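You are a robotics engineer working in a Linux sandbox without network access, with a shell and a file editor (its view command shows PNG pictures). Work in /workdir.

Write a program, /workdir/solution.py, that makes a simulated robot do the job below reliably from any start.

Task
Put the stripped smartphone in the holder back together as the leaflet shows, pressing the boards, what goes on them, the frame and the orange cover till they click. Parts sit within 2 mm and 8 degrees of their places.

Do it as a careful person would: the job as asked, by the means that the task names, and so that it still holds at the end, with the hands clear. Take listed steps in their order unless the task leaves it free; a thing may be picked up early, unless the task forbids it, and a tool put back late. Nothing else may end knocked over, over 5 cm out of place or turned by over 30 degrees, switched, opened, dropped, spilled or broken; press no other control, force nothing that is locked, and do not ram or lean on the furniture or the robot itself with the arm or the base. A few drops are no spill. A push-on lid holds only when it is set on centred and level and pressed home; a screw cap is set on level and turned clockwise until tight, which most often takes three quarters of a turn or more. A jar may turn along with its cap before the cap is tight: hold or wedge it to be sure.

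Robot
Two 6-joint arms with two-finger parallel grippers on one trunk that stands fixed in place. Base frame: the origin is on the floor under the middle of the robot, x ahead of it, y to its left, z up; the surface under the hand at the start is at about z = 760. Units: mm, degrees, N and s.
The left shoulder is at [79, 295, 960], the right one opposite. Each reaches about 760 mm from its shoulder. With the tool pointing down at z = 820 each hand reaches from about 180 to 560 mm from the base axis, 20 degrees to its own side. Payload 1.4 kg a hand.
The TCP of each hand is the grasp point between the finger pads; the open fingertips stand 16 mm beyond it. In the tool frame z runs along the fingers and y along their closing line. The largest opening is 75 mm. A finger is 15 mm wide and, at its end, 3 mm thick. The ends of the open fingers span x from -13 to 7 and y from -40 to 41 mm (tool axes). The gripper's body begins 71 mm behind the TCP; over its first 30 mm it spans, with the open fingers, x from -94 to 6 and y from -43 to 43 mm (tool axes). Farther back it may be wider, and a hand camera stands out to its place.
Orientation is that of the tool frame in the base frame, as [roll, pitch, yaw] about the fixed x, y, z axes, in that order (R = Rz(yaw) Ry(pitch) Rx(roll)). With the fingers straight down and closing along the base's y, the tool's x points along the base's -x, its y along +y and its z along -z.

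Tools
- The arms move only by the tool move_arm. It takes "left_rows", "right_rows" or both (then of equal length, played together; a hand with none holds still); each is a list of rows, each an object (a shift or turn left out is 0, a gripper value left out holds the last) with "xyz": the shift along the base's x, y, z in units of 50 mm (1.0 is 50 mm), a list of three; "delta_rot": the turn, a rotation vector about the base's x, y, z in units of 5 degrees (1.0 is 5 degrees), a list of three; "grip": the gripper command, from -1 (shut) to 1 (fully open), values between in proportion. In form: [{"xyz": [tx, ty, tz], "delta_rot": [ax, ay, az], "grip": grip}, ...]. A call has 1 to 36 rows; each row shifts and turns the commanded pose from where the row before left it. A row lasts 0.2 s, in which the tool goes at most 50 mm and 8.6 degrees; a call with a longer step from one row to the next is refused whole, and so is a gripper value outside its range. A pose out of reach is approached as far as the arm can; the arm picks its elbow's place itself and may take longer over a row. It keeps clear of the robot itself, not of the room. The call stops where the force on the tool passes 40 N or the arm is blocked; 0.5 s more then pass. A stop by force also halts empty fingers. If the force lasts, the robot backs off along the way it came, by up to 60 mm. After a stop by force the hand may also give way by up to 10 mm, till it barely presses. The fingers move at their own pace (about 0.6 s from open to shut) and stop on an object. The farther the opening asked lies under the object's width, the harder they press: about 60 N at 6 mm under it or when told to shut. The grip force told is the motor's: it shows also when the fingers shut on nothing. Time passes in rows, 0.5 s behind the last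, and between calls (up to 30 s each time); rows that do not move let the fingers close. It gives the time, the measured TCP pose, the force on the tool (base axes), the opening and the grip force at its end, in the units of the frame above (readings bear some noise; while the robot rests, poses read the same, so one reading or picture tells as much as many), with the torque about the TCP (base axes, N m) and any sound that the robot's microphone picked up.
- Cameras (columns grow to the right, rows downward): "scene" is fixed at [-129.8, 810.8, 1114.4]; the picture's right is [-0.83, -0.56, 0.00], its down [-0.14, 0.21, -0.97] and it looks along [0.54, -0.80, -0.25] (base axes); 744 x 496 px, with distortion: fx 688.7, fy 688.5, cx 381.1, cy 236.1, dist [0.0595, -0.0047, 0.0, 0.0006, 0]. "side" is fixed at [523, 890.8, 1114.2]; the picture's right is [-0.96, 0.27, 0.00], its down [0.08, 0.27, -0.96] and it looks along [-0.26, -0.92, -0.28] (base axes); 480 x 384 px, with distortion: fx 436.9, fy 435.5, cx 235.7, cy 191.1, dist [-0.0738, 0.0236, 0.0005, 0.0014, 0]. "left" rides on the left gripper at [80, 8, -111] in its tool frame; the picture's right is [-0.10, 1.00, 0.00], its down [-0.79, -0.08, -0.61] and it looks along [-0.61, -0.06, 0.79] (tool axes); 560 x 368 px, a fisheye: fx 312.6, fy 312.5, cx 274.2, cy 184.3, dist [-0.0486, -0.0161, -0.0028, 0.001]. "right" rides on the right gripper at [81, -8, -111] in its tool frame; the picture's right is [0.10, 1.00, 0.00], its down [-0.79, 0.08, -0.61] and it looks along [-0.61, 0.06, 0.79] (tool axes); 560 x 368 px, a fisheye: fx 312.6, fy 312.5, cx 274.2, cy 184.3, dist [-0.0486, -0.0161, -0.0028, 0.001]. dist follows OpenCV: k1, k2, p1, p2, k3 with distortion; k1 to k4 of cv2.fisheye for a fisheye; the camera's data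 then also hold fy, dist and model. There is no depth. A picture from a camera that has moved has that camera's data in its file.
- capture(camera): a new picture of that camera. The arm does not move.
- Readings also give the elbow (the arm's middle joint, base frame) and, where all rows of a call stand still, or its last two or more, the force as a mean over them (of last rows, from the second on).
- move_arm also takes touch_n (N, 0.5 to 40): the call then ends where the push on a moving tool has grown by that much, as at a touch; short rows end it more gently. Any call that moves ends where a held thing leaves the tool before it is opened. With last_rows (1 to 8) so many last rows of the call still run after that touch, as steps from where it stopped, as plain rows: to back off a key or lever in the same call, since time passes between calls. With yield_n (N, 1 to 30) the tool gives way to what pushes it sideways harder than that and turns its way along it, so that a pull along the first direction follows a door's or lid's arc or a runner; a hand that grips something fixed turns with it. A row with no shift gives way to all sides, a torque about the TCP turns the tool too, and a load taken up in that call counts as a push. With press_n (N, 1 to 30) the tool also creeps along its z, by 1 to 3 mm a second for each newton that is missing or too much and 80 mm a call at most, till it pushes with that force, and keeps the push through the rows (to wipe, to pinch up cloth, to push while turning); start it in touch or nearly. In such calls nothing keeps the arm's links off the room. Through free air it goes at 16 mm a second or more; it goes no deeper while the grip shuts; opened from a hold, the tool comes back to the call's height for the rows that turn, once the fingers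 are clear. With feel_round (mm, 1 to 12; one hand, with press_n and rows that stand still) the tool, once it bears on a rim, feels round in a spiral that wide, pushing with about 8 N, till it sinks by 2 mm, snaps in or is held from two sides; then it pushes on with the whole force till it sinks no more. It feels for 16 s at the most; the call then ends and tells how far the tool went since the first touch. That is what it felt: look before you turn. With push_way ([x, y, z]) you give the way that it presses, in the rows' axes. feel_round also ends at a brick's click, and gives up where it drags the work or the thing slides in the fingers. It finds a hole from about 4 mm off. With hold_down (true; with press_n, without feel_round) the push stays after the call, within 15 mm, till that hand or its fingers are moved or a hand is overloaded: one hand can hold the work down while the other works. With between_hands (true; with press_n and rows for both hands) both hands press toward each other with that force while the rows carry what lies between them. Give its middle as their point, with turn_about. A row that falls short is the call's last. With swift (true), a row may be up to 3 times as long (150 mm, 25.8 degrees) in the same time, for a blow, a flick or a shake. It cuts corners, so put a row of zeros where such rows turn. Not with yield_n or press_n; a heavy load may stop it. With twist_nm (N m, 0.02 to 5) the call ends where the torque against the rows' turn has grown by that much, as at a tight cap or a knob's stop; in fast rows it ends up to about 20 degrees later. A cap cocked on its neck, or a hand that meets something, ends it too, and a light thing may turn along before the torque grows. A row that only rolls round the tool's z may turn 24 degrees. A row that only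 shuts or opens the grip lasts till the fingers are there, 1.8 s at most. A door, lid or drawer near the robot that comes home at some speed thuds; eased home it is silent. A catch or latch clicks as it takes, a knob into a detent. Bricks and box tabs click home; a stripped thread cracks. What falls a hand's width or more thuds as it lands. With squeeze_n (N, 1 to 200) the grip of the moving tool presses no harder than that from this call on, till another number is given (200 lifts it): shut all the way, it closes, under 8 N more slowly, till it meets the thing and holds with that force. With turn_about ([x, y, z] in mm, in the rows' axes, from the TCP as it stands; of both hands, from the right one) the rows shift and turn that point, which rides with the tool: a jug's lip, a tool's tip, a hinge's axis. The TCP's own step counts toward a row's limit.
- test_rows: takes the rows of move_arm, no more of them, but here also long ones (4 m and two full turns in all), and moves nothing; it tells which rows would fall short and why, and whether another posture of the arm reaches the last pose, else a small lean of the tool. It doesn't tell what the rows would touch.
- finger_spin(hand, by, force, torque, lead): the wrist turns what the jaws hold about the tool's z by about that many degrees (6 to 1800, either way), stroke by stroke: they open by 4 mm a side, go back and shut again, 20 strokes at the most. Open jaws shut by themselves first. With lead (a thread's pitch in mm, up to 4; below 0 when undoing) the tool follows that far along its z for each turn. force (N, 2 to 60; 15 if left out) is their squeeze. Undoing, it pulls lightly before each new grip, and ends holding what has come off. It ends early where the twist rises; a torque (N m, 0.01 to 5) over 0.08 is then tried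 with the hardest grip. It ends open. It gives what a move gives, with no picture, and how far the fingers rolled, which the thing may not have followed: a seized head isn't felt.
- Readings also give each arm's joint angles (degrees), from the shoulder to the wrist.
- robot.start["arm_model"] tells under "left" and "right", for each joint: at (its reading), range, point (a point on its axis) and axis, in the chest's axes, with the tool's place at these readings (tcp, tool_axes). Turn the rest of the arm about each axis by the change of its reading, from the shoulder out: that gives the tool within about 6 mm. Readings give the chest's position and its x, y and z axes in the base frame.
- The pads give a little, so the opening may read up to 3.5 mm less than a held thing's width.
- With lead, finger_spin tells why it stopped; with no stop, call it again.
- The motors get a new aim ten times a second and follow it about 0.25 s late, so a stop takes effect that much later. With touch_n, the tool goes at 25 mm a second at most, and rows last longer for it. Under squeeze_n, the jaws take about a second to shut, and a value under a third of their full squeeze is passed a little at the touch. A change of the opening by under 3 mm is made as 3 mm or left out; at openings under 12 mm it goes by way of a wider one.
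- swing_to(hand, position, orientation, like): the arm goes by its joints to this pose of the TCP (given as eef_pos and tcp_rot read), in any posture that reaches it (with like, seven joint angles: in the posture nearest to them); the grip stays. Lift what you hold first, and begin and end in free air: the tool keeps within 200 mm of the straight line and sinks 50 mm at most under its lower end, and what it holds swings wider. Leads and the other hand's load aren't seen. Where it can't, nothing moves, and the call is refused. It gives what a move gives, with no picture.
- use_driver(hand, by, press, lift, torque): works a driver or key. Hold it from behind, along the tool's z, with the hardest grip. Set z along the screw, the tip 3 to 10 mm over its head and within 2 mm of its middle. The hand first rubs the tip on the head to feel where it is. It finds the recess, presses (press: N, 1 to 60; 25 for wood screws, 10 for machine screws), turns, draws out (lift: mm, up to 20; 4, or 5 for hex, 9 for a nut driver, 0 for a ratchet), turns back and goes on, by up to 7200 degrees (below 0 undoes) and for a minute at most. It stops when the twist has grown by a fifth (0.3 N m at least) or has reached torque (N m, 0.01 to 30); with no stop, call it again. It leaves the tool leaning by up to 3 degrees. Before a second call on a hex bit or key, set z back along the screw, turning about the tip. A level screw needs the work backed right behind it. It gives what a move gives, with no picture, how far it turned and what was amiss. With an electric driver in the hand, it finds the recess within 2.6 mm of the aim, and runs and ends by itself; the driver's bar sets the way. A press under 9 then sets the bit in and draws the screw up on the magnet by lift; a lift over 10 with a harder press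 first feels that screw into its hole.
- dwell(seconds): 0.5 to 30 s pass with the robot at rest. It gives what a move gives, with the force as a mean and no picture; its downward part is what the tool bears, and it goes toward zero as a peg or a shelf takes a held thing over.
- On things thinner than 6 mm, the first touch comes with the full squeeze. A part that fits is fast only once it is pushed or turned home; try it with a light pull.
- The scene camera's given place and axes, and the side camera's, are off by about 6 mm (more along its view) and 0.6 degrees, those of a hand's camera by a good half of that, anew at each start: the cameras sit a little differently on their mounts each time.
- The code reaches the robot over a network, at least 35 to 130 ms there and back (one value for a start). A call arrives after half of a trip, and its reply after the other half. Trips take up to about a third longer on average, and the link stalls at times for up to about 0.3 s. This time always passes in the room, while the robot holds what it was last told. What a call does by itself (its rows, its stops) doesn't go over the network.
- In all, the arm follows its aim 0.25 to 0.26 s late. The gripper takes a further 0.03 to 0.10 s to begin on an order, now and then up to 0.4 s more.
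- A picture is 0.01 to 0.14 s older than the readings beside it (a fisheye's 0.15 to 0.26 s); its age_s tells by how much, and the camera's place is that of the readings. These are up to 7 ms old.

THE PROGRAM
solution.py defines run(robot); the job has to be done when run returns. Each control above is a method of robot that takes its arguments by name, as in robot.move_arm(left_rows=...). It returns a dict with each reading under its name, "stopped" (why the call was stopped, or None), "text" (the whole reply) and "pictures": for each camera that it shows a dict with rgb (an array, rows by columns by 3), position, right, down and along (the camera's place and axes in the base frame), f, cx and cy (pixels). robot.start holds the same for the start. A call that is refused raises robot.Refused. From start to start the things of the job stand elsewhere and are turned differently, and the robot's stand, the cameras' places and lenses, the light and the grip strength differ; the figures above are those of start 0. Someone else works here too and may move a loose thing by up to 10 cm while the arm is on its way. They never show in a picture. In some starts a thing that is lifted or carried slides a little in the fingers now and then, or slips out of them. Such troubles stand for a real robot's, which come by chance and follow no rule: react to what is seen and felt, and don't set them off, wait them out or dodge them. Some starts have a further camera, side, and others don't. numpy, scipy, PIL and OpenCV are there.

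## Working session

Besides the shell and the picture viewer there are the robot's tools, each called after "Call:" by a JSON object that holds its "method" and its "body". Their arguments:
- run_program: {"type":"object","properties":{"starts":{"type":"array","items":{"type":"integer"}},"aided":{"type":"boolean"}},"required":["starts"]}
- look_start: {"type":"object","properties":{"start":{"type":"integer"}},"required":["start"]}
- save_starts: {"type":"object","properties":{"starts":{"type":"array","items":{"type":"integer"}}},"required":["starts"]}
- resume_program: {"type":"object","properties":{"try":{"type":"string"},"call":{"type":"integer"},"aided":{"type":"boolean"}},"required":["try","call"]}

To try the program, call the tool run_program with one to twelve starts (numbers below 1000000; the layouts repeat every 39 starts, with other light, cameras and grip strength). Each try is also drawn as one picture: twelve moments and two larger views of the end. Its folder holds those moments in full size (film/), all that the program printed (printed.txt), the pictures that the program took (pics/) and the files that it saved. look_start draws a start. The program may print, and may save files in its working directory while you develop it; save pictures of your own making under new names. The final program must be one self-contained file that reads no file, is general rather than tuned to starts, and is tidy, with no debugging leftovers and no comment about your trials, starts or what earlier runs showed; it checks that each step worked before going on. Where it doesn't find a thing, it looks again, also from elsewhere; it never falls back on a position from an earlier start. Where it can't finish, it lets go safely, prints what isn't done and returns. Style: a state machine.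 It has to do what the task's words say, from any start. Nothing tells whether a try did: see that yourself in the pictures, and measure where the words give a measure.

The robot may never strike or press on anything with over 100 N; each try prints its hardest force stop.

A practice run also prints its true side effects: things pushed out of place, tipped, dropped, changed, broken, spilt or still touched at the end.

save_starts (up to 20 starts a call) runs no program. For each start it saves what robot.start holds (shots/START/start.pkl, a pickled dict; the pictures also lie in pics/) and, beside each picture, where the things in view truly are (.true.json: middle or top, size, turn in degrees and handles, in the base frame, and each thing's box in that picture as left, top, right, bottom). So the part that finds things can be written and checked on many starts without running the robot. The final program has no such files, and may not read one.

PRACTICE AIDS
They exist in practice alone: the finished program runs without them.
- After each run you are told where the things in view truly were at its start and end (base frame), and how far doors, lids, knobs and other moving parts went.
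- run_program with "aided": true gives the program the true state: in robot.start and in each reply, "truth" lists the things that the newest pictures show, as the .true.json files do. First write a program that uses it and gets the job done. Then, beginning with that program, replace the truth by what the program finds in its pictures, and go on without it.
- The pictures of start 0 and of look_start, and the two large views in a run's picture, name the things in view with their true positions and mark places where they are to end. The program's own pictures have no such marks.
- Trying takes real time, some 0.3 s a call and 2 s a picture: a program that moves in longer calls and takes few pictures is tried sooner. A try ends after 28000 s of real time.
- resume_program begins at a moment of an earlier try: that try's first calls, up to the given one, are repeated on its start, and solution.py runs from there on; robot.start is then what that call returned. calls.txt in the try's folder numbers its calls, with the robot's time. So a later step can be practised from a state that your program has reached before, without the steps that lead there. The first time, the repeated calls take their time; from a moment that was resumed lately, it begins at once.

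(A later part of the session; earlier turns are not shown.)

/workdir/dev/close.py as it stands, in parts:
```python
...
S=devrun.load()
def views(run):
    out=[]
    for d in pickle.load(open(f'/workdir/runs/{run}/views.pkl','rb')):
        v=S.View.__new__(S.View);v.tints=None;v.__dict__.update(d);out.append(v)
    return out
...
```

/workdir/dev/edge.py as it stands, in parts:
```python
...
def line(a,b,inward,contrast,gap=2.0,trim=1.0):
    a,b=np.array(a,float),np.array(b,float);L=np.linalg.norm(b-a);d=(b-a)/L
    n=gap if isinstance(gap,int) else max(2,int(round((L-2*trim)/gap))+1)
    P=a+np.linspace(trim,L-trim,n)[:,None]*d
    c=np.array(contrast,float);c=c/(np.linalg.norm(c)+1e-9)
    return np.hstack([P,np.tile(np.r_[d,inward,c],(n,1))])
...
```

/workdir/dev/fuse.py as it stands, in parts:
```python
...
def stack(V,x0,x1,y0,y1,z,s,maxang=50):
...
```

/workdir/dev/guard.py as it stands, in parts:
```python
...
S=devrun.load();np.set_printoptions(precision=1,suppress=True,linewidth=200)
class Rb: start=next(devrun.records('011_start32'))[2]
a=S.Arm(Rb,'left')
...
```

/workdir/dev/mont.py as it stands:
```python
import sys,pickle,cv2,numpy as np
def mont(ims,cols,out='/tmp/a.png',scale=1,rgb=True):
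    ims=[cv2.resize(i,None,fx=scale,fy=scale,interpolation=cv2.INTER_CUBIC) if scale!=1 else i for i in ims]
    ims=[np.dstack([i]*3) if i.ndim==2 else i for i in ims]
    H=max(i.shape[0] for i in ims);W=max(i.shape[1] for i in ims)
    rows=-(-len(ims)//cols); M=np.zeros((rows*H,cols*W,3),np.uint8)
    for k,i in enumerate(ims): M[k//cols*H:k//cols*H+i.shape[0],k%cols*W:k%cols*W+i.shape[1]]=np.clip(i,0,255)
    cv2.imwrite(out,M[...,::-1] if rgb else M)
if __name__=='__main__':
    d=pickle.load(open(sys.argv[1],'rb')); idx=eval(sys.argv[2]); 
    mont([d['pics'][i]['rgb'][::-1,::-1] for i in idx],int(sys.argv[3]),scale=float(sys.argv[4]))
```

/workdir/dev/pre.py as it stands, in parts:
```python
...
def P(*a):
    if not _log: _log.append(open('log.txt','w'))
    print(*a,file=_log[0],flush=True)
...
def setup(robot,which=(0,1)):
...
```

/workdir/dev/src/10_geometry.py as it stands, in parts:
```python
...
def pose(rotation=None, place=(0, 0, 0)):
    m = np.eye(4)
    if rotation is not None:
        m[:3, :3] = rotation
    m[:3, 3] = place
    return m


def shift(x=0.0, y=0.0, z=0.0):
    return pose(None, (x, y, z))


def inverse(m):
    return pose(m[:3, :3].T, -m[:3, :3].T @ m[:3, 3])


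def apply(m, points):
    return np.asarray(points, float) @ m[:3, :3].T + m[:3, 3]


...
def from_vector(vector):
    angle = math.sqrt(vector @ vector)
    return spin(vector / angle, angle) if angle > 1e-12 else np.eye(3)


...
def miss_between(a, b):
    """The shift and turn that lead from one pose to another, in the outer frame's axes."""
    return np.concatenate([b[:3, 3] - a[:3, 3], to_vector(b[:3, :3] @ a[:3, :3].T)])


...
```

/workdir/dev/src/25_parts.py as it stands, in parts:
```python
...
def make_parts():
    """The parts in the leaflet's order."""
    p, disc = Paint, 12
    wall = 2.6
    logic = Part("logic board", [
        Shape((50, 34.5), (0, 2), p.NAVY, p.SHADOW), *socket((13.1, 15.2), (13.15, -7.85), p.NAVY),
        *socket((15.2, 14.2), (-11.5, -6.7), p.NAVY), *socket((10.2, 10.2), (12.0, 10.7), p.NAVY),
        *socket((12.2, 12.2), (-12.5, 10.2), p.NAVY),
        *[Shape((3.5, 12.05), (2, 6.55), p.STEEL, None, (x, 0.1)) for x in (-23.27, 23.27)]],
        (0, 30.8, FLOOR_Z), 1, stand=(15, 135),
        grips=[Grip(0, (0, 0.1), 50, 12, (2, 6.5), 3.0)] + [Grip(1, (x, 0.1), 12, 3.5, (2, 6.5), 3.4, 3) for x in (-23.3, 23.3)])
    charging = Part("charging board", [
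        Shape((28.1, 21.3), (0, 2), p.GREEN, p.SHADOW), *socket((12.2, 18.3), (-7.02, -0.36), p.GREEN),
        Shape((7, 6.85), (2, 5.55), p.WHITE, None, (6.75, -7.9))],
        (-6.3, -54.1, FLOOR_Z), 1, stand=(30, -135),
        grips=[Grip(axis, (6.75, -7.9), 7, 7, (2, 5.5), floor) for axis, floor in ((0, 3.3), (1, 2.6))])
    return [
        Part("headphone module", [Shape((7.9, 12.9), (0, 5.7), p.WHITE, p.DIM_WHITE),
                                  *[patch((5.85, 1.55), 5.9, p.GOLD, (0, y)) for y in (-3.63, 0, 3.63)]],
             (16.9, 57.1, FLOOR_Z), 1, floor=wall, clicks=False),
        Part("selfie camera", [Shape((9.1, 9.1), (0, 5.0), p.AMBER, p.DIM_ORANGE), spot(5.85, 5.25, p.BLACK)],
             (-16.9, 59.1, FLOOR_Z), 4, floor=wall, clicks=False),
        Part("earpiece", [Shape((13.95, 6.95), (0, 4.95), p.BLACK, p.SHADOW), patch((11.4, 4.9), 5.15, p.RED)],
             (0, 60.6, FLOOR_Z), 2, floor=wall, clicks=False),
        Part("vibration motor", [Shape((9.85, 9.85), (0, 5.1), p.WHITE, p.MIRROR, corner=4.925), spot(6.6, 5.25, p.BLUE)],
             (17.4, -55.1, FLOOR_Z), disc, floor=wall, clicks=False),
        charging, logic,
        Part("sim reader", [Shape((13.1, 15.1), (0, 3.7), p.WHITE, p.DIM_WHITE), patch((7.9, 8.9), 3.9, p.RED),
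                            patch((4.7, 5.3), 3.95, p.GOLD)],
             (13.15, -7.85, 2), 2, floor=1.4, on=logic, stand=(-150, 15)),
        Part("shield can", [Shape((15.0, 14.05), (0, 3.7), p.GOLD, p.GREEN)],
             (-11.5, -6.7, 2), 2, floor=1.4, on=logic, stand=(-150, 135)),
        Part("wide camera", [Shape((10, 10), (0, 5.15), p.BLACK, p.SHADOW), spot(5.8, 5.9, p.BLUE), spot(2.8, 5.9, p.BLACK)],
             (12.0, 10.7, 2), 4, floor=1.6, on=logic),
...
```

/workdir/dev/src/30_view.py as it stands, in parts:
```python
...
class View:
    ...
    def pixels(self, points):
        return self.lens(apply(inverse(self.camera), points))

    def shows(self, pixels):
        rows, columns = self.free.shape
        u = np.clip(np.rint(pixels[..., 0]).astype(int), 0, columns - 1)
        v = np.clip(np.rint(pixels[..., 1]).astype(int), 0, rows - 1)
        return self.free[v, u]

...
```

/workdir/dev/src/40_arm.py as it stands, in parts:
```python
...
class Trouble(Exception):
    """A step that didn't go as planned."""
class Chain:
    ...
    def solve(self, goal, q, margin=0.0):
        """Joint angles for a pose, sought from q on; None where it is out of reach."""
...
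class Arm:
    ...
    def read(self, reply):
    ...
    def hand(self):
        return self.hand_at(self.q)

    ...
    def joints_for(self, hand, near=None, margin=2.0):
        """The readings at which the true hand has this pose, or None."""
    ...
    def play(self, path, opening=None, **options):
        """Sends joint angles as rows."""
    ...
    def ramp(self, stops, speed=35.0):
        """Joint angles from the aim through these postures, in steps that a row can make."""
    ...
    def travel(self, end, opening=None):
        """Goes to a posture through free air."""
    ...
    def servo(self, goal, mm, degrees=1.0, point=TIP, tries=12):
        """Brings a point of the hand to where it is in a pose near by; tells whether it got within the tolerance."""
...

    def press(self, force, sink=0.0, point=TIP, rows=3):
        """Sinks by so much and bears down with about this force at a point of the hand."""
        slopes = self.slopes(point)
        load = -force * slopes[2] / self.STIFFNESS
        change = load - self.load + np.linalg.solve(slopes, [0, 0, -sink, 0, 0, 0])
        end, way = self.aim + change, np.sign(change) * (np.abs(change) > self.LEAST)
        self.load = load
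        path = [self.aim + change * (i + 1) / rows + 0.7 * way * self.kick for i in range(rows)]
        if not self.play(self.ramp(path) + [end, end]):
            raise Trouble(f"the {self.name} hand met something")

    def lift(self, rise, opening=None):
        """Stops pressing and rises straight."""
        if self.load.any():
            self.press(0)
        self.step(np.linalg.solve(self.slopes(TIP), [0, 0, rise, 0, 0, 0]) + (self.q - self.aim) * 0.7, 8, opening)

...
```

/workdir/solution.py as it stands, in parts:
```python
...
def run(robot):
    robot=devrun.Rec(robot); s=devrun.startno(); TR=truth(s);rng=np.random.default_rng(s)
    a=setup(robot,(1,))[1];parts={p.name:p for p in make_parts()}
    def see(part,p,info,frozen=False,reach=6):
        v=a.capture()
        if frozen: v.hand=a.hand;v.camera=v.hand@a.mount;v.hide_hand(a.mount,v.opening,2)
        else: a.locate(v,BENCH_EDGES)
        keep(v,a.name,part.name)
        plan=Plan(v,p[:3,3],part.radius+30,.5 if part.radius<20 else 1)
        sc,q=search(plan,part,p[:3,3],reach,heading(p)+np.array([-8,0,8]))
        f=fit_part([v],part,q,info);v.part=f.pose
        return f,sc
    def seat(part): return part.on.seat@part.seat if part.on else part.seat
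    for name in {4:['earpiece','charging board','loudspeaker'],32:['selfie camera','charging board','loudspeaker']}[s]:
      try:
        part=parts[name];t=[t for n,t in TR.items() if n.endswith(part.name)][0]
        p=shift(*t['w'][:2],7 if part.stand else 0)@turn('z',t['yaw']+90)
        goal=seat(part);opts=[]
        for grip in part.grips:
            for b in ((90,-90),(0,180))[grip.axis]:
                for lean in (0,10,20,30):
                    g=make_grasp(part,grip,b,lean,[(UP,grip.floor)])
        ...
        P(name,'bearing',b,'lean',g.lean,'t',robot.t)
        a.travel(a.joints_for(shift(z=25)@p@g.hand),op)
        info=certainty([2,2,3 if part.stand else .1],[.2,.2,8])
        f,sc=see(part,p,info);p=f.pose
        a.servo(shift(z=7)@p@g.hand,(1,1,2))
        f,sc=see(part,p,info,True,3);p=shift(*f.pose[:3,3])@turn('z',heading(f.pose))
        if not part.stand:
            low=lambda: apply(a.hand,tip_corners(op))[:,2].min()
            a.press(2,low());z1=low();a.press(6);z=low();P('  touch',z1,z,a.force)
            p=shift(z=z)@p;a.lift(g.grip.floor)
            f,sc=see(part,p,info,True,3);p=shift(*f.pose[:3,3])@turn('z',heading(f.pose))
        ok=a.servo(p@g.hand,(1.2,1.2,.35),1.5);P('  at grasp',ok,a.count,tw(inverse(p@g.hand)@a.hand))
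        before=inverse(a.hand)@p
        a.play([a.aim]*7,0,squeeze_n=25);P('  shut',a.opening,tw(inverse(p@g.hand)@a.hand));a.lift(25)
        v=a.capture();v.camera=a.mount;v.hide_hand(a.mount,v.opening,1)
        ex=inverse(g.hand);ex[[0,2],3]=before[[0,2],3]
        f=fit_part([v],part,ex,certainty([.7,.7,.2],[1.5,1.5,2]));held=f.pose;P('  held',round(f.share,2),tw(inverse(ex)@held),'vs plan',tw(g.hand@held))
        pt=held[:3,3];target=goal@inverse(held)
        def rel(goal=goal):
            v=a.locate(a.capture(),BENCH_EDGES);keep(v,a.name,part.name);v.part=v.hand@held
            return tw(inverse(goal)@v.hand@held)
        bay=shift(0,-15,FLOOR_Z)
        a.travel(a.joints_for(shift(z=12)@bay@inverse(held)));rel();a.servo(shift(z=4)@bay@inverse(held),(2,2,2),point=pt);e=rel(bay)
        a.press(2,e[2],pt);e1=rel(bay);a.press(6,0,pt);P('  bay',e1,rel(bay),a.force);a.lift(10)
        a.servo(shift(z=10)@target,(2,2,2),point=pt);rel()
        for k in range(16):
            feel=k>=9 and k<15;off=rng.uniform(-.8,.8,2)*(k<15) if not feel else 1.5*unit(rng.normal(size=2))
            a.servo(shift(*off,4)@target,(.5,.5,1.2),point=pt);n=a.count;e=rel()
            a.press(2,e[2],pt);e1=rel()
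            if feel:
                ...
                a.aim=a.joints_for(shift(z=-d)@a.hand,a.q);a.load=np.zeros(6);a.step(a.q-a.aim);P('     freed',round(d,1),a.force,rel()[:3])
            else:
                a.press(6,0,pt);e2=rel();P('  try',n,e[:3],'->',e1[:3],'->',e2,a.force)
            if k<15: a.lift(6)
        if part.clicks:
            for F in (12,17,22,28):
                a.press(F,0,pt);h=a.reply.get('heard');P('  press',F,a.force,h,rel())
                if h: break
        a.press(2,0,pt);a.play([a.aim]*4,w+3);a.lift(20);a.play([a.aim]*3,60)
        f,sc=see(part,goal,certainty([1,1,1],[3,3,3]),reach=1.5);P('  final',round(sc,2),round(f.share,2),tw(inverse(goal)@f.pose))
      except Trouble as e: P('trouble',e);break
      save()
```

```bash
cd /workdir; cat runs/018_start32/log.txt | cut -c1-330
```

```text
mount 634.3567101840243 0.8238398833558758 [ 2.15  0.9  -0.08  0.01  0.   -0.01]
selfie camera bearing 0 lean 0 t 21.8
  touch 0.6710411987001468 0.2223408764380359 [3.  0.1 6.6]
  at grasp True 3 [-0.27  0.1   0.34 -0.1  -0.05 -0.2 ]
  shut 7.9 [ 0.24  0.61  0.25 -0.1  -0.05 -0.3 ]
  held 0.72 [ 0.13  0.05 -0.   -0.22  0.36  0.63] vs plan [-0.16  0.05  0.34 -0.22  0.36  0.63]
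  bay [-3.87 -3.16 -1.   -0.54  0.79 -0.17] [-3.83 -3.1  -1.1  -0.53  0.77 -0.11] [1.6 0.5 5.4]
  try 13 [-1.91 -0.44  2.09] -> [-1.    0.15  1.9 ] -> [-0.15  0.71  1.04 -0.14 -0.15 -0.  ] [-2.  -1.8  5.5]
  try 4 [-0.01 -1.57  3.1 ] -> [-0.76 -2.29  1.23] -> [-0.76 -2.29  1.07 -0.39  0.27 -0.06] [-2.6 -1.6  5.1]
  try 7 [1.31 0.36 3.06] -> [ 0.61 -0.58  1.27] -> [ 0.54 -0.6   1.12 -0.04 -0.23  0.12] [2.2 3.  5.4]
  try 2 [ 0.77 -0.19  3.93] -> [ 0.33 -0.85  1.1 ] -> [ 0.32 -0.86  1.04 -0.32  0.21 -0.15] [4.6 3.9 8.2]
  try 1 [ 1.23 -0.76  4.11] -> [ 0.95 -1.52  1.29] -> [ 1.2  -1.31  1.03 -0.52  0.06 -0.18] [-1.  -0.2  6.6]
  try 7 [-0.67 -0.71  3.23] -> [-0.49 -0.99  1.25] -> [-0.34 -0.97  0.92 -0.52  0.26 -0.05] [1.  0.3 4.3]
  try 6 [1.07 0.22 4.53] -> [1.99 0.56 1.11] -> [ 1.96  0.63  0.92 -0.15 -0.26 -0.05] [0.3 0.4 6.7]
  try 4 [-0.53 -0.36  3.06] -> [-0.78 -0.68  0.98] -> [-0.84 -0.69  0.94 -0.31  0.3  -0.05] [-2.3 -0.8  5.4]
  try 7 [ 0.4  -1.19  3.41] -> [-0.62 -2.31  1.17] -> [-0.56 -2.32  1.04 -0.23  0.14 -0.17] [1.7 0.3 7.4]
  feel [ 0.61 -2.38  1.2 ] -> [ 1.09 -1.5   0.85  1.53 -0.56 -0.66] [ 0.01 -0.35  9.42] 18.2 None ['the right tool went since the first touch: [0.2, 0.2, 0.0]']
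     freed 27.3 [-2.5 -1.8 -0.1] [ 0.28 -5.64  2.33]
  feel [ 0.74 -0.14  1.03] -> [ 1.86  1.17 -0.11  0.63 -0.26 -0.26] [-0.05 -0.63  9.37] 18.0 None ['the right tool went since the first touch: [0.3, 0.2, 0.0]']
     freed 27.7 [2.2 1.5 1.6] [5.39 2.26 3.55]
  feel [ 0.11 -2.48  1.13] -> [ 0.48 -1.52  0.79  1.13 -0.16  0.24] [-0.31 -0.82  9.4 ] 17.8 None ['the right tool went since the first touch: [0.2, 0.3, -0.1]']
     freed 27.5 [-1.  -0.1  0.6] [ 0.15 -4.73  3.93]
  feel [-1.66 -0.2   1.05] -> [-1.47  0.56  0.79  1.74 -0.51  0.13] [-0.13 -0.47  9.42] 18.1 None ['the right tool went since the first touch: [0.1, 0.1, -0.1]']
     freed 27.2 [0.4 0.3 0.1] [-0.54 -3.69  6.02]
  feel [0.26 2.14 1.03] -> [ 0.58  2.89  0.69  1.67 -0.24  0.05] [-0.07 -0.52  9.48] 18.0 None ['the right tool went since the first touch: [0.1, 0.2, -0.1]']
     freed 27.9 [-3.  -2.2  0.7] [-0.49 -2.25  2.9 ]
  feel [-0.18 -0.93  1.01] -> [ 0.38 -0.02  0.72  1.75 -0.35 -0.15] [ 0.05 -0.35  9.39] 18.0 None ['the right tool went since the first touch: [0.2, 0.3, 0.0]']
     freed 27.3 [-3.9 -2.8  0.2] [ 1.36 -4.14  3.3 ]
  try 8 [-0.83  0.95  3.18] -> [-1.22  0.24  0.87] -> [-1.13  0.26  0.6  -0.2  -0.06  0.17] [-3.5 -2.3  3.3]
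  final 1.73 0.8 [ 0.49  1.05 -0.69 -0.59  8.42 -0.21]
charging board bearing 0 lean 0 t 401.7
  at grasp False 13 [-0.8   1.02 -1.03 -0.01  0.21 -0.19]
  shut 5.9 [-0.42  2.53 -1.36 -0.27  0.25 -0.19]
  held 0.86 [-0.39 -0.01 -0.13 -0.36 -0.12  0.09] vs plan [-1.1  -0.01 -1.18 -0.36 -0.12  0.09]
  bay [-2.73 -0.14 -0.4  -0.1   0.29  0.13] [-2.7  -0.13 -0.48 -0.11  0.22  0.14] [ 0.7 -0.1  5.5]
  try 7 [-0.66  0.89  3.75] -> [-0.21  0.86  0.93] -> [-0.15  0.85  0.73 -0.24 -0.03  0.18] [-3.1 -1.   4.9]
  try 3 [ 2.04 -1.95  3.1 ] -> [ 1.97 -2.05  1.21] -> [ 2.01 -1.99  1.07 -0.14 -0.13 -0.29] [-3.4 -1.4  4.6]
  try 6 [1.53 0.14 3.57] -> [ 0.66 -0.08  0.72] -> [ 0.69 -0.05  0.63 -0.22  0.26  0.11] [-0.4 -0.4  5.2]
  try 4 [ 0.13 -0.66  3.22] -> [ 0.51 -0.29  0.83] -> [ 0.56 -0.2   0.53 -0.17  0.12  0.03] [ 1.8 -0.4  7.7]
  try 3 [ 0.62 -0.06  3.59] -> [ 0.78 -0.05  0.7 ] -> [ 0.78 -0.01  0.55 -0.46 -0.11  0.12] [ 0.7 -1.1  5. ]
  try 9 [0.47 0.28 3.58] -> [-0.16 -0.22  0.78] -> [-0.16 -0.18  0.54 -0.25 -0.    0.07] [ 1.3 -0.5  6.9]
  try 2 [ 1.14 -0.25  4.28] -> [ 0.88 -0.17  0.7 ] -> [ 0.87 -0.08  0.43  0.01 -0.28  0.09] [5.  1.4 7.9]
  try 0 [ 0.44 -0.33  3.6 ] -> [ 0.2  -0.25  0.78] -> [ 0.17 -0.17  0.59  0.1  -0.34  0.09] [-1.8 -0.1  4.4]
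  try 3 [ 0.65 -0.31  3.45] -> [ 0.42 -0.21  0.65] -> [ 0.37 -0.22  0.59 -0.07 -0.07  0.02] [-2.  -1.2  6. ]
  feel [1.39 0.51 0.7 ] -> [ 1.09  0.88  0.32  0.45  0.87 -0.69] [-0.83 -0.55  9.59] 18.0 None ['the right tool went since the first touch: [0.0, 0.1, -0.5]']
     freed 23.5 [-1.9 -0.6  0.4] [ 5.27 -0.24  3.11]
  feel [-0.09 -0.23  0.75] -> [ 0.14  0.85  0.37  1.14 -0.66 -0.56] [-0.08 -0.19  9.54] 18.2 None ['the right tool went since the first touch: [-0.1, 0.5, -0.4]']
     freed 22.6 [-3.4 -0.8  0. ] [ 0.16 -0.23  2.04]
  feel [0.78 0.9  0.62] -> [ 0.53  1.06  0.65 -0.42  0.37 -0.18] [-0.23 -0.84  9.57] 18.0 None ['the right tool went since the first touch: [0.1, 0.2, -0.3]']
     freed 23.3 [-1.8 -1.   0.2] [0.73 0.92 1.44]
  feel [0.98 0.25 0.81] -> [-0.09  0.6   0.41  1.76 -0.   -0.34] [-0.12  0.02  9.52] 17.1 stopped in row 3 (right hand): it sank and bears again, or is held from two sides; the commanded pose is now the measured one ['the right tool went since the first touch: [-1.1, -0.4, -0.4]', 'heard: snap', 'stopped in row 3 (right hand): i
     freed 22.7 [ 0.2 -0.2 -2.1] [-0.43 -0.63 16.09]
  feel [ 0.47  1.04 -0.23] -> [ 0.52  1.04 -0.55 -0.08 -0.14  0.05] [-0.27 -1.06  9.16] 18.0 None ['the right tool went since the first touch: [0.1, 0.0, -0.3]']
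     freed 22.1 [-2.4 -1.   0.7] [-0.02  2.88  0.94]
  feel [ 0.42  3.14 -0.26] -> [ 0.75  3.71 -0.38  1.11 -0.67 -0.59] [ 0.08 -0.29  9.09] 18.2 None ['the right tool went since the first touch: [0.1, 0.1, -0.3]']
     freed 21.7 [-3.  -3.1  1. ] [-0.11  3.74  1.23]
  try 5 [-0.17 -0.04  3.33] -> [ 0.65  0.32 -0.35] -> [ 0.7   0.36 -0.54 -0.49 -0.06  0.16] [-1.7 -1.   5.4]
  press 12 [-0.7 -1.5 10.3] None [ 0.73  0.38 -0.67 -0.5  -0.06  0.15]
  press 17 [ 0.7  0.4 15.1] None [ 0.7   0.35 -0.73 -0.52 -0.12  0.11]
  press 22 [ 1.   0.5 19. ] None [ 0.75  0.34 -0.95 -0.61  0.05  0.15]
  press 28 [-0.3  0.5 25.5] None [ 0.76  0.31 -1.07 -0.68  0.02  0.14]
  final 2.15 0.83 [ 1.48  0.33 -1.46 -2.12 -0.97 -1.13]
loudspeaker bearing 0 lean 0 t 748.9
  touch 1.0381335406301009 0.3127908161499384 [-2.3 -2.   6.3]
  at grasp True 2 [-0.06  0.25 -0.33  0.2   0.13 -0.1 ]
  shut 17.2 [0.65 0.13 0.45 0.18 0.24 0.07]
  held 0.69 [1.18 0.14 0.05 0.13 0.94 0.33] vs plan [ 1.16  0.14 -0.28  0.13  0.94  0.33]
  bay [ 0.54 -1.75 -1.22 -0.15 -0.08  0.09] [ 0.52 -1.75 -1.34 -0.16 -0.06  0.11] [ 0.  -0.7  4.3]
  try 3 [-0.75 -1.    3.57] -> [ 0.02 -0.67 -0.04] -> [ 0.02 -0.66 -0.22  0.    0.12  0.11] [0.7 0.9 7.3]
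  try 1 [ 0.82 -0.41  4.18] -> [ 1.55 -0.07  0.44] -> [ 1.43 -0.14 -0.06 -0.07 -0.09 -0.15] [-1.2 -0.6  5. ]
  try 6 [0.21 0.33 2.35] -> [ 0.52  0.47 -0.05] -> [ 0.56  0.47 -0.13 -0.25  0.05 -0.02] [0.7 0.6 5.9]
  try 4 [-1.06  0.21  2.57] -> [ 0.78  1.09 -0.08] -> [ 0.77  1.11 -0.21 -0.09 -0.2  -0.  ] [ 0.2 -0.4  5.1]
  try 12 [-1.26 -0.54  5.27] -> [-1.82 -1.73 -0.01] -> [-1.91 -1.7  -0.07 -0.52  0.27  0.01] [ 2.2 -0.4  4.5]
  try 4 [-0.24  0.12  4.17] -> [0.57 0.54 0.24] -> [ 0.53  0.51 -0.02  0.03 -0.55  0.26] [-0.3 -0.7  4.5]
  try 5 [-0.22  0.83  3.81] -> [0.98 1.16 0.04] -> [ 0.92  1.16 -0.14 -0.05 -0.28 -0.1 ] [0.7 0.1 5.6]
  try 8 [0.43 0.03 2.59] -> [0.74 0.37 0.25] -> [ 0.88  0.35 -0.17 -0.05 -0.36  0.18] [-1.4 -1.6  4.3]
  try 4 [ 0.44 -0.93  3.3 ] -> [1.71 0.44 0.03] -> [ 1.63  0.38 -0.1   0.14 -0.04 -0.09] [-2.9 -1.6  3.7]
  feel [ 1.15 -0.16  0.09] -> [ 1.48  0.38 -0.21  0.85 -1.02 -0.66] [0.2  0.06 9.65] 18.0 None ['the right tool went since the first touch: [0.0, 0.1, -0.1]']
     freed 21.4 [-2.6 -1.2  0.3] [-1.16 -1.74  3.19]
  feel [-0.56  1.76  0.06] -> [-0.4   2.   -0.15  0.79 -1.05  0.46] [-0.03 -0.15  9.73] 17.7 None ['the right tool went since the first touch: [0.0, 0.0, -0.1]']
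     freed 21.5 [-1.4 -0.7  0.4] [-5.52 -1.25  1.25]
  feel [ 0.19  2.53 -0.04] -> [ 0.64  3.1  -0.28  0.64 -1.25 -0.45] [ 0.27 -0.15  9.71] 18.0 None ['the right tool went since the first touch: [0.1, 0.2, -0.1]']
     freed 21.5 [-0.1 -0.6  0.9] [-2.87  1.15  0.38]
  feel [-0.59  2.85 -0.2 ] -> [-0.45  3.2  -0.22  0.44 -0.72 -0.08] [ 0.12 -0.28  9.65] 18.0 None ['the right tool went since the first touch: [0.0, 0.2, -0.2]']
     freed 21.5 [-2.4 -1.3  0.8] [-3.91  3.35  0.25]
  feel [-1.18  1.26 -0.02] -> [-0.8   1.76 -0.27  0.51 -0.86  0.09] [ 0.28 -0.13  9.63] 17.8 None ['the right tool went since the first touch: [0.0, 0.1, -0.1]']
     freed 21.3 [0.4 0.5 0.5] [-2.18  1.11  1.6 ]
  feel [ 1.53  1.05 -0.15] -> [ 1.75  1.29 -0.14  0.32 -1.08 -0.65] [-0.37 -0.66  9.63] 18.2 None ['the right tool went since the first touch: [0.1, 0.1, -0.1]']
     freed 21.4 [-1.5 -1.2  0.4] [0.52 0.68 0.43]
  try 3 [-0.26  0.6   2.58] -> [ 0.68  0.8  -0.15] -> [ 0.68  0.83 -0.34  0.12 -0.4   0.47] [4.  2.  4.7]
  press 12 [-0.8 -0.3 10.8] None [ 0.67  0.89 -0.48  0.08 -0.42  0.46]
  press 17 [-1.8 -0.7 13.3] None [ 0.65  0.86 -0.63  0.07 -0.38  0.45]
  press 22 [-0.6 -0.9 19.5] None [ 0.65  0.9  -0.78  0.06 -0.38  0.45]
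  press 28 [-1.  -1.4 24.4] None [ 0.66  0.9  -0.9   0.06 -0.4   0.46]
  final 2.71 0.75 [ 0.85  0.88  0.79  1.81 -1.44  0.46]
```

```bash
cd /workdir
cat dev/close.py; cat dev/fuse.py | head -30; grep -c . runs/018_start4/log.txt; tail -n 22 runs/018_start4/log.txt | cut -c1-200
```

```text
import devrun,pickle,numpy as np,cv2,sys
from truth import truth
from mont import mont
S=devrun.load()
def views(run):
    out=[]
    for d in pickle.load(open(f'/workdir/runs/{run}/views.pkl','rb')):
        v=S.View.__new__(S.View);v.tints=None;v.__dict__.update(d);out.append(v)
    return out
def rect(v,c,half,res):
    """virtual pinhole looking at c, half-size in mm"""
    o=v.camera[:3,3];d=S.unit(c-o);r=S.unit(np.cross(d,[0,0,1.]));dn=np.cross(d,r)
    u=np.arange(-half[0],half[0],res);w=np.arange(-half[1],half[1],res)
    P=c+u[None,:,None]*r+w[:,None,None]*dn
    return cv2.remap(v.rgb,v.pixels(P).astype(np.float32),None,cv2.INTER_CUBIC)
if __name__=='__main__':
    names=sys.argv[1].split(',');half=eval(sys.argv[2]);res=float(sys.argv[3]);ims=[]
    SS=eval(sys.argv[6]);VV={s:views(f'{sys.argv[5]}_start{s}') for s in SS}
    for n in names:
        row=[]
        for s in SS:
            T=truth(s);k=[x for x in T if n in x][0]
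            row+=[rect(v,T[k]['w'],half,res) for v in VV[s] if v.tag[1]==k]
        row+=[row[0]*0]*16
        ims+=row[:int(sys.argv[7])]
    mont(ims,int(sys.argv[4]))
from edge import *
from mont import mont
import pickle
def stack(V,x0,x1,y0,y1,z,s,maxang=50):
    nu,nv=int((y1-y0)/s),int((x1-x0)/s);ims=[];W=[]
    for v in V:
        C=inv(v['M']);c=C[:3,3]-[(x0+x1)/2,(y0+y1)/2,z]
        if c[2]/np.linalg.norm(c)<np.cos(np.radians(maxang)): continue
        a=(C,[x1,y1,z],[0,-s,0],[-s,0,0],nu,nv)
        m=ortho(dict(v['p'],rgb=v['free'].astype(np.uint8)),*a,cv2.INTER_NEAREST)>0
        if m.mean()<0.3: continue
        im=ortho(v['p'],*a).astype(np.float32);im[~m]=np.nan;ims.append(im)
    return np.array(ims)
def consist(ims):
    g=np.log(ims.sum(3)+30);m=np.isfinite(g);g0=np.where(m,g,0).astype(np.float32)
    h=np.array([a-cv2.GaussianBlur(a,(0,0),4)/(cv2.GaussianBlur(b.astype(np.float32),(0,0),4)+1e-6) for a,b in zip(g0,m)]);h[~m]=np.nan
    return np.nanmean(np.nanmean(h,0)**2)/np.nanmean(h**2)
def grid(im,x1,y1,s,g=5):
    im=np.clip(im,0,255).astype(np.uint8).copy()
    for k in range(int(np.ceil((y1-im.shape[1]*s)/g)),int(y1//g)+1):
        u=int(round((y1-k*g)/s)); cv2.line(im,(u,0),(u,8),(255,0,0)); cv2.putText(im,str(k*g),(u-10,20),0,0.35,(255,255,0))
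    for k in range(int(np.ceil((x1-im.shape[0]*s)/g)),int(x1//g)+1):
        u=int(round((x1-k*g)/s)); cv2.line(im,(0,u),(8,u),(255,0,0)); cv2.putText(im,str(k*g),(10,u+4),0,0.35,(255,255,0))
    return im
def sharp(im,sg,a=1.0): im=np.nan_to_num(im).astype(np.float32); return im+a*(im-cv2.GaussianBlur(im,(0,0),sg))
if __name__=='__main__':
    import warnings;warnings.simplefilter('ignore')
    par,V=pickle.load(open('ba.pkl','rb'));V=[v for v in V if v['res']<0.2]
    for nm,box in (('logic',(-8,45,125,163)),('chg',(20,52,-160,-132))):
        print(nm,[(z,round(float(consist(stack(V,*box,z,0.3,60))),3)) for z in np.arange(-14,-5,1.)])
23
earpiece bearing 90 lean 30 t 25.0
  touch 2.652749305156327 2.3207550522802194 [ 1.3 -0.6  8.8]
  at grasp True 1 [-0.59  0.5   0.6  -0.22  0.11 -0.09]
  shut 13.0 [-0.53  0.73  0.58 -0.31  0.09 -0.1 ]
  held 0.56 [0.23 0.97 0.18 1.06 0.09 0.09] vs plan [0.23 0.2  0.41 1.06 0.09 0.09]
  bay [-0.94 -0.35 -0.57 -0.45  0.12  0.21] [-0.91 -0.31 -0.7  -0.55  0.2   0.24] [-1.8 -2.1  6.7]
  try 9 [ 1.84 -0.73  4.79] -> [ 1.34 -1.32  1.49] -> [ 1.39 -1.19  1.41  0.06  0.07 -0.24] [-0.1 -0.6  6.8]
  try 5 [ 0.88 -1.52  1.54] -> [ 0.4  -2.15  1.47] -> [ 0.4  -2.16  1.43 -0.3   0.2  -0.03] [-0.6 -1.7  5.5]
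  try 6 [ 0.07 -1.3   2.34] -> [-0.19 -1.69  1.49] -> [-0.12 -1.66  1.43 -0.7   0.18 -0.11] [-1.9 -1.3  4.9]
  try 2 [-0.13 -1.8   1.98] -> [-0.39 -1.91  1.55] -> [-0.41 -1.87  1.47 -0.45  0.    0.09] [2.2 2.8 6.7]
  try 9 [ 0.44 -0.85  2.95] -> [ 0.39 -0.88  1.47] -> [ 0.39 -0.78  1.4  -0.25  0.15 -0.02] [0.2 0.  6.1]
  try 1 [ 0.94 -1.11  1.52] -> [ 0.98 -1.12  1.48] -> [ 0.94 -1.12  1.44 -0.08  0.02 -0.07] [-1.8 -1.4  5.7]
  try 3 [-0.3  -0.48  2.87] -> [-1.12 -2.12  1.52] -> [-0.92 -1.62  1.44 -0.74  0.15 -0.07] [3.  3.3 6.7]
  try 2 [-0.86 -0.13  3.05] -> [-1.27 -0.67  1.47] -> [-1.24 -0.57  1.44 -0.27  0.12  0.04] [0.7 0.5 6.6]
  try 4 [-0.04  0.46  1.46] -> [-0.14  0.21  1.47] -> [ 0.01  0.38  1.31 -0.4   0.22  0.12] [4.1 4.2 6.6]
  feel [-2.82 -3.6   1.5 ] -> [ 1.25  2.39  0.27  3.6  -1.07 -0.32] [-1.28 -1.92  9.23] 18.2 None ['the right tool went since the first touch: [1.2, 1.7, -1.2]']
     freed 31.0 [-1.1  0.1  0.4] [-0.09  1.29  0.81]
  feel [-0.41 -1.07  1.27] -> [ 1.1   2.26  0.35  5.66 -1.5   0.95] [-1.05 -1.26  9.26] 18.0 None ['the right tool went since the first touch: [0.1, -0.1, -1.2]']
     freed 30.2 [-2.6 -1.4 -0.9] [-0.14  1.35  1.82]
  feel [-0.04 -4.41  1.51] -> [ 3.12 -0.33  1.5   9.12 -5.21  0.94] [0.41 0.45 8.85] 18.0 None ['the right tool went since the first touch: [0.4, -0.3, -0.5]']
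     freed 25.9 [2.5 2.1 4.9] [-2.46 -9.01  0.67]
trouble the right hand met something
```

```bash
cd /workdir/dev; cat > ortho.py <<'E'
from close import *
import warnings;warnings.simplefilter('ignore')
def fuse(V,box,z,s,M=np.eye(4),maxang=48,maxd=230):
    x=np.arange(box[1],box[0],-s);y=np.arange(box[3],box[2],-s);G=np.stack(np.broadcast_arrays(x[:,None],y[None],z),-1);ims=[]
    for v in V:
        Mv=M(v) if callable(M) else M
        c=v.camera[:3,3]-S.apply(Mv,G.mean((0,1)))
        if c[2]/np.linalg.norm(c)<np.cos(np.radians(maxang)) or np.linalg.norm(c)>maxd: continue
        px=v.pixels(S.apply(Mv,G));m=v.shows(px)
        if m.mean()<.3: continue
        im=cv2.remap(v.rgb.astype(np.float32),px.astype(np.float32),None,cv2.INTER_CUBIC);im[~m]=np.nan;ims.append(im)
    im=np.nan_to_num(np.nanmedian(ims,0)).astype(np.float32);print(len(ims),'views')
    im=im+1.2*(im-cv2.GaussianBlur(im,(0,0),.6/s))
    return np.clip(im,0,255).astype(np.uint8)
def ticks(im,box,s,g=5):
    for k in np.arange(np.ceil(box[2]/g),box[3]/g)*g:
        u=int(round((box[3]-k)/s));cv2.line(im,(u,0),(u,8),(255,0,0));cv2.putText(im,'%d'%k,(u-10,20),0,.35,(255,255,0))
    for k in np.arange(np.ceil(box[0]/g),box[1]/g)*g:
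        u=int(round((box[1]-k)/s));cv2.line(im,(0,u),(8,u),(255,0,0));cv2.putText(im,'%d'%k,(10,u+4),0,.35,(255,255,0))
def box_on(im,box,s,c,h,col=(255,0,255)):
    cv2.rectangle(im,*[(int(round((box[3]-c[1]-k*h[1])/s)),int(round((box[1]-c[0]-k*h[0])/s))) for k in(1,-1)],col,1)
if __name__=='__main__':
    V=[v for r in ('011_start4','011_start32','011_start10','010_start4','010_start32') for v in views(r) if getattr(v,'located',0)]
    box=(-33,33,-74,74);s=.09;im=fuse(V,box,21.0,s);ticks(im,box,s)
    for p in S.make_parts()[:12]:
        if not p.on: box_on(im,box,s,p.seat[:2,3],p.half)
    cv2.imwrite('../pics/o.png',im[...,::-1])
E
python ortho.py
```

```text
18 views
```

View /workdir/pics/o.png

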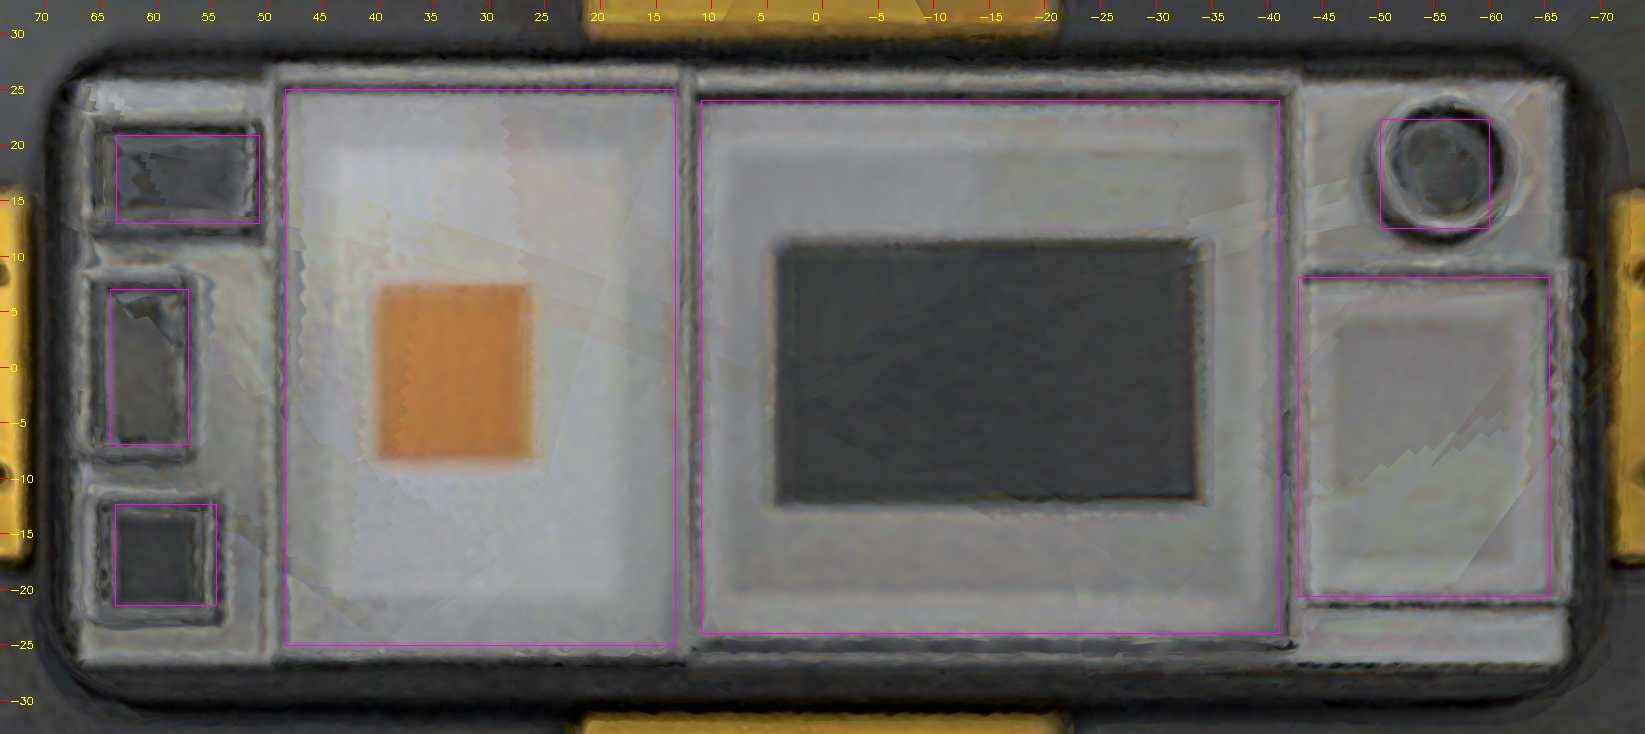

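```bash
cd /workdir; python - <<'E'
p='dev/src/40_arm.py';s=open(p).read()
i=s.index('    def press');j=s.index('    def lift')
s=s[:i]+'''    def press(self, force, sideways=(0, 0), motion=None, point=TIP, rows=2):
        """Bears down, and sideways, with about this force at a point of the hand, which meanwhile makes a motion."""
        slopes = self.slopes(point)
        load = slopes[:3].T @ [*sideways, -force] / self.STIFFNESS
        change = load - self.load + (0 if motion is None else np.linalg.solve(slopes, motion))
        end, way = self.aim + change, np.sign(change) * (np.abs(change) > self.LEAST)
        self.load = load
        path = [self.aim + change * (i + 1) / rows + 0.5 * way * self.kick for i in range(rows)]
        if not self.play(self.ramp(path) + [end, end]):
            raise Trouble(f"the {self.name} hand met something")

    def land(self, drop, point=TIP, force=2.0):
        self.press(force, motion=[0, 0, -drop, 0, 0, 0], point=point, rows=3)

'''+s[j:]
open(p,'w').write(s)
p='dev/src/25_parts.py';s=open(p).read()
for a,b in (('(16.9, 57.1,','(17, 57.5,'),('(-16.9, 59.1,','(-17, 59.5,'),('(0, 60.6,','(0, 61,'),('(17.4, -55.1,','(17.5, -55.5,'),('(0, 30.8,','(0, 31,'),('(-6.3, -54.1,','(-6.5, -54,')): s=s.replace(a,b)
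open(p,'w').write(s)
s=open('solution.py').read()
i=s.index("        bay=shift");j=s.index("        a.press(2,0,pt);a.play")
s=s[:i]+'''        bay=shift(0,-15,FLOOR_Z);tip=lambda:(inverse(goal)@a.hand@held)[:3,3]
        a.travel(a.joints_for(shift(z=12)@bay@inverse(held)));rel();a.servo(shift(z=4)@bay@inverse(held),(2,2,2),point=pt);e=rel(bay)
        a.land(e[2],pt);a.press(5,point=pt);P('  bay',rel(bay));a.lift(10)
        a.servo(shift(z=10)@target,(2,2,2),point=pt);rel();snap=False
        for k in range(5):
            way=np.array([(1,1),(-1,1),(1,-1),(-1,-1),(1,-1)][k],float)
            if name=='sim reader': way[0]=1
            size=2*part.half;off=np.minimum(2,.22*size);tl=np.clip(1.2/(size-off),2.5*DEG,9*DEG);c=np.r_[way*part.half,0]
            tilted=goal@shift(*(c[:2]-way*off))@pose(from_vector(np.array([-way[1]*tl[1],way[0]*tl[0],0])))@shift(*-c)
            pc=apply(held,c);at=lambda:apply(inverse(goal)@a.hand,pc)-c
            a.servo(shift(z=4)@tilted@inverse(held),(.7,.7,1.2),point=pc);rel();h=at()
            a.land(h[2],pc);P('  way',way,'hover',h,'landed',at(),a.force)
            side=np.zeros(2)
            for ax in ((0,1),(1,0))[k%2]:
                L=[]
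                for F in (1,2,3,4):
                    side[ax]=way[ax]*F;a.press(1.5,side,point=pc);L.append(at())
                    if at()[ax]*way[ax]>2.5: break
                P('     drag',ax,*L,a.force);side[ax]=way[ax]*.7
            a.press(4,way*1.5,np.r_[0,0,0,miss_between(a.hand@held,goal)[3:]],pc,5);P('     level',at(),rel(),a.force,a.reply.get('heard'))
            if a.reply.get('heard'): snap=True;break
            if k<4: a.lift(6)
        if part.clicks and not snap:
            for F in (7,10,13,17,22,28):
                a.press(F,point=pt);h=a.reply.get('heard');P('  press',F,a.force,h,tip())
                if h: break
'''+s[j:].replace('a.press(2,0,pt)','a.press(2,point=pt)')
s=s.replace("a.press(2,low())","a.land(low())").replace("a=setup(robot,(1,))[1]","k={32:1,4:0}[s];a=setup(robot,(k,))[k]").replace("4:['earpiece','charging board','loudspeaker']","4:['logic board','sim reader','wide camera']")
open('solution.py','w').write(s)
E
python -c "
import sys;sys.path.insert(0,'dev');import solution"; grep -n "press(" solution.py dev/src/40_arm.py | cut -c1-120
```

```text
solution.py:39:            a.land(low());z1=low();a.press(6);z=low();P('  touch',z1,z,a.force)
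solution.py:54:        a.land(e[2],pt);a.press(5,point=pt);P('  bay',rel(bay));a.lift(10)
solution.py:68:                    side[ax]=way[ax]*F;a.press(1.5,side,point=pc);L.append(at())
solution.py:71:            a.press(4,way*1.5,np.r_[0,0,0,miss_between(a.hand@held,goal)[3:]],pc,5);P('     level',at(),r
solution.py:76:                a.press(F,point=pt);h=a.reply.get('heard');P('  press',F,a.force,h,tip())
solution.py:78:        a.press(2,point=pt);a.play([a.aim]*4,w+3);a.lift(20);a.play([a.aim]*3,60)
dev/src/40_arm.py:313:    def press(self, force, sideways=(0, 0), motion=None, point=TIP, rows=2):
dev/src/40_arm.py:325:        self.press(force, motion=[0, 0, -drop, 0, 0, 0], point=point, rows=3)
dev/src/40_arm.py:330:            self.press(0)
```

Call:
{"method": "run_program", "body": {"starts": [32,4]}}

```text
start 32: the program ran to its end; ended at 109 s after 75 calls; force stops 1, the hardest at 53 N; side effects: phone board is still touched; ph selfie is still touched; picture: runs/019_start32/film.png
truly, at the start (base frame, mm): earpiece middle [338.0, -252.0, 769.0], turned -101.0 degrees; selfie camera middle [452.0, -255.0, 769.0], turned 55.0 degrees; headphone module middle [205.0, -109.0, 763.0], turned -156.0 degrees; vibration motor middle [356.0, -220.0, 769.0], turned 75.0 degrees; slim battery middle [291.0, -315.0, 769.0], turned 171.0 degrees; logic board middle [425.0, 75.0, 776.0], turned -90.0 degrees; charging board middle [440.0, -195.0, 776.0], turned -90.0 degrees; main camera middle [350.0, 208.0, 769.0], turned -33.0 degrees; wide camera middle [486.0, 210.0, 769.0], turned 26.0 degrees; shield can middle [260.0, 75.0, 775.0], turned -90.0 degrees; sim reader middle [260.0, -45.0, 775.0], turned -90.0 degrees; loudspeaker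 middle [322.0, 19.0, 769.0], turned 98.0 degrees; link strip middle [218.0, -163.0, 766.0], turned -126.0 degrees; connector clip middle [313.0, -135.0, 775.0], turned -90.0 degrees; mid frame middle [261.0, 214.0, 771.0], turned 59.0 degrees; rear cover middle [410.0, -363.0, 771.0], turned 34.0 degrees
truly, at the end (base frame, mm): earpiece middle [338.0, -252.0, 769.0], turned -101.0 degrees; selfie camera middle [318.0, -48.0, 772.0], turned 96.0 degrees; headphone module middle [205.0, -109.0, 763.0], turned -156.0 degrees; vibration motor middle [356.0, -220.0, 769.0], turned 75.0 degrees; slim battery middle [291.0, -315.0, 769.0], turned 171.0 degrees; logic board middle [425.0, 75.0, 776.0], turned -90.0 degrees; charging board middle [440.0, -195.0, 776.0], turned -90.0 degrees; main camera middle [350.0, 208.0, 769.0], turned -33.0 degrees; wide camera middle [486.0, 210.0, 769.0], turned 26.0 degrees; shield can middle [260.0, 75.0, 775.0], turned -90.0 degrees; sim reader middle [260.0, -45.0, 775.0], turned -90.0 degrees; loudspeaker middle [322.0, 19.0, 769.0], turned 98.0 degrees; link strip middle [201.0, -199.0, 761.0], turned -154.0 degrees; connector clip middle [313.0, -135.0, 775.0], turned -90.0 degrees; mid frame middle [261.0, 214.0, 771.0], turned 59.0 degrees; rear cover middle [410.0, -363.0, 771.0], turned 34.0 degrees

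start 4: the program crashed; ended at 42 s after 31 calls; force stops 0; side effects: ph logic is still touched; picture: runs/019_start4/film.png
truly, at the start (base frame, mm): earpiece middle [239.0, -95.0, 769.0], turned 141.0 degrees; selfie camera middle [259.0, 274.0, 769.0], turned -8.0 degrees; headphone module middle [242.0, 89.0, 769.0], turned 87.0 degrees; vibration motor middle [347.0, -72.0, 769.0], turned 177.0 degrees; slim battery middle [242.0, -5.0, 769.0], turned 69.0 degrees; logic board middle [425.0, 225.0, 776.0], turned -90.0 degrees; charging board middle [440.0, -45.0, 776.0], turned -90.0 degrees; main camera middle [298.0, -102.0, 769.0], turned 30.0 degrees; wide camera middle [329.0, 406.0, 769.0], turned 25.0 degrees; shield can middle [260.0, 225.0, 775.0], turned -90.0 degrees; sim reader middle [260.0, 105.0, 775.0], turned -90.0 degrees; loudspeaker middle [332.0, 226.0, 769.0], turned -19.0 degrees; link strip middle [389.0, -254.0, 763.0], turned -16.0 degrees; connector clip middle [313.0, 15.0, 775.0], turned -90.0 degrees; mid frame middle [282.0, 339.0, 771.0], turned 14.0 degrees; rear cover middle [424.0, -132.0, 771.0], turned 8.0 degrees
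truly, at the end (base frame, mm): earpiece middle [239.0, -95.0, 769.0], turned 141.0 degrees; selfie camera middle [259.0, 274.0, 769.0], turned -8.0 degrees; headphone module middle [242.0, 89.0, 769.0], turned 87.0 degrees; vibration motor middle [347.0, -72.0, 769.0], turned 177.0 degrees; slim battery middle [242.0, -5.0, 769.0], turned 69.0 degrees; logic board middle [425.0, 225.0, 802.0], turned -90.0 degrees; charging board middle [440.0, -45.0, 776.0], turned -90.0 degrees; main camera middle [298.0, -102.0, 769.0], turned 30.0 degrees; wide camera middle [329.0, 406.0, 769.0], turned 25.0 degrees; shield can middle [260.0, 225.0, 775.0], turned -90.0 degrees; sim reader middle [260.0, 105.0, 775.0], turned -90.0 degrees; loudspeaker middle [332.0, 226.0, 769.0], turned -19.0 degrees; link strip middle [389.0, -254.0, 763.0], turned -16.0 degrees; connector clip middle [313.0, 15.0, 775.0], turned -90.0 degrees; mid frame middle [282.0, 339.0, 771.0], turned 14.0 degrees; rear cover middle [424.0, -132.0, 771.0], turned 8.0 degrees
Traceback (most recent call last):
  File "solution.py", line 53, in run
    a.travel(a.joints_for(shift(z=12)@bay@inverse(held)));rel();a.servo(shift(z=4)@bay@inverse(held),(2,2,2),point=pt);e=rel(bay)
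    ~~~~~~~~^^^^^^^^^^^^^^^^^^^^^^^^^^^^^^^^^^^^^^^^^^^^^
  File "/workdir/dev/src/40_arm.py", line 268, in travel
    path = self.ramp(self.route(end))
                     ~~~~~~~~~~^^^^^
  File "/workdir/dev/src/40_arm.py", line 224, in route
    out, back = [self.aim] + self.above(self.aim), [end] + self.above(end)
                                                           ~~~~~~~~~~^^^^^
  File "/workdir/dev/src/40_arm.py", line 201, in above
    hand, postures = self.hand_at(q), []
                     ~~~~~~~~~~~~^^^
  File "/workdir/dev/src/40_arm.py", line 107, in hand_at
    tool = self.chain.forward(q + self.slack(q, state))[0]
                                  ~~~~~~~~~~^^^^^^^^^^
  File "/workdir/dev/src/40_arm.py", line 101, in slack
    slack[1:4] += state[self.SAG] * [math.sin(q[1]) + math.sin(q[1] + q[2]) - 1.5,
                                              ~^^^
TypeError: 'NoneType' object is not subscriptable
```

```bash
cd /workdir; cat runs/019_start32/log.txt | sed 's/  */ /g' | cut -c1-230
```

```text
mount 649.3089903155367 0.8432584289812165 [ 2.16 0.9 -0.07 0.01 0. -0.01]
selfie camera bearing 0 lean 0 t 21.8
 touch 0.8575068623919861 0.48044554598911304 [-2.7 0.9 4.1]
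 at grasp True 9 [ 0.14 0.34 -0.41 0.08 0.05 -0.11]
 shut 7.9 [-0.63 0.48 -0.24 -0. -0.12 -0.1 ]
 held 0.78 [-0.1 -0.01 -0.02 0.11 0.95 -0.21] vs plan [ 0.05 -0.01 -0.42 0.11 0.95 -0.21]
 bay [-3.42 -3.12 -1.19 -0.6 0.49 -0.02]
 way [1. 1.] hover [-49.35 -48.81 -21.13] landed [-49.05 -49.55 -21.4 ] [ 3.3 2. 13.5]
 drag 0 [-49. -49.2 -21.76] [-49.28 -48.73 -21.88] [-49.13 -48.7 -22.1 ] [-49.16 -48.47 -22.52] [-2.8 -2.4 20.8]
 drag 1 [-49.56 -48.81 -21.92] [-49.71 -48.34 -22.23] [-49.85 -47.96 -22.26] [-49.77 -47.74 -22.39] [-2.1 -2.9 20.6]
trouble the right hand met something
```

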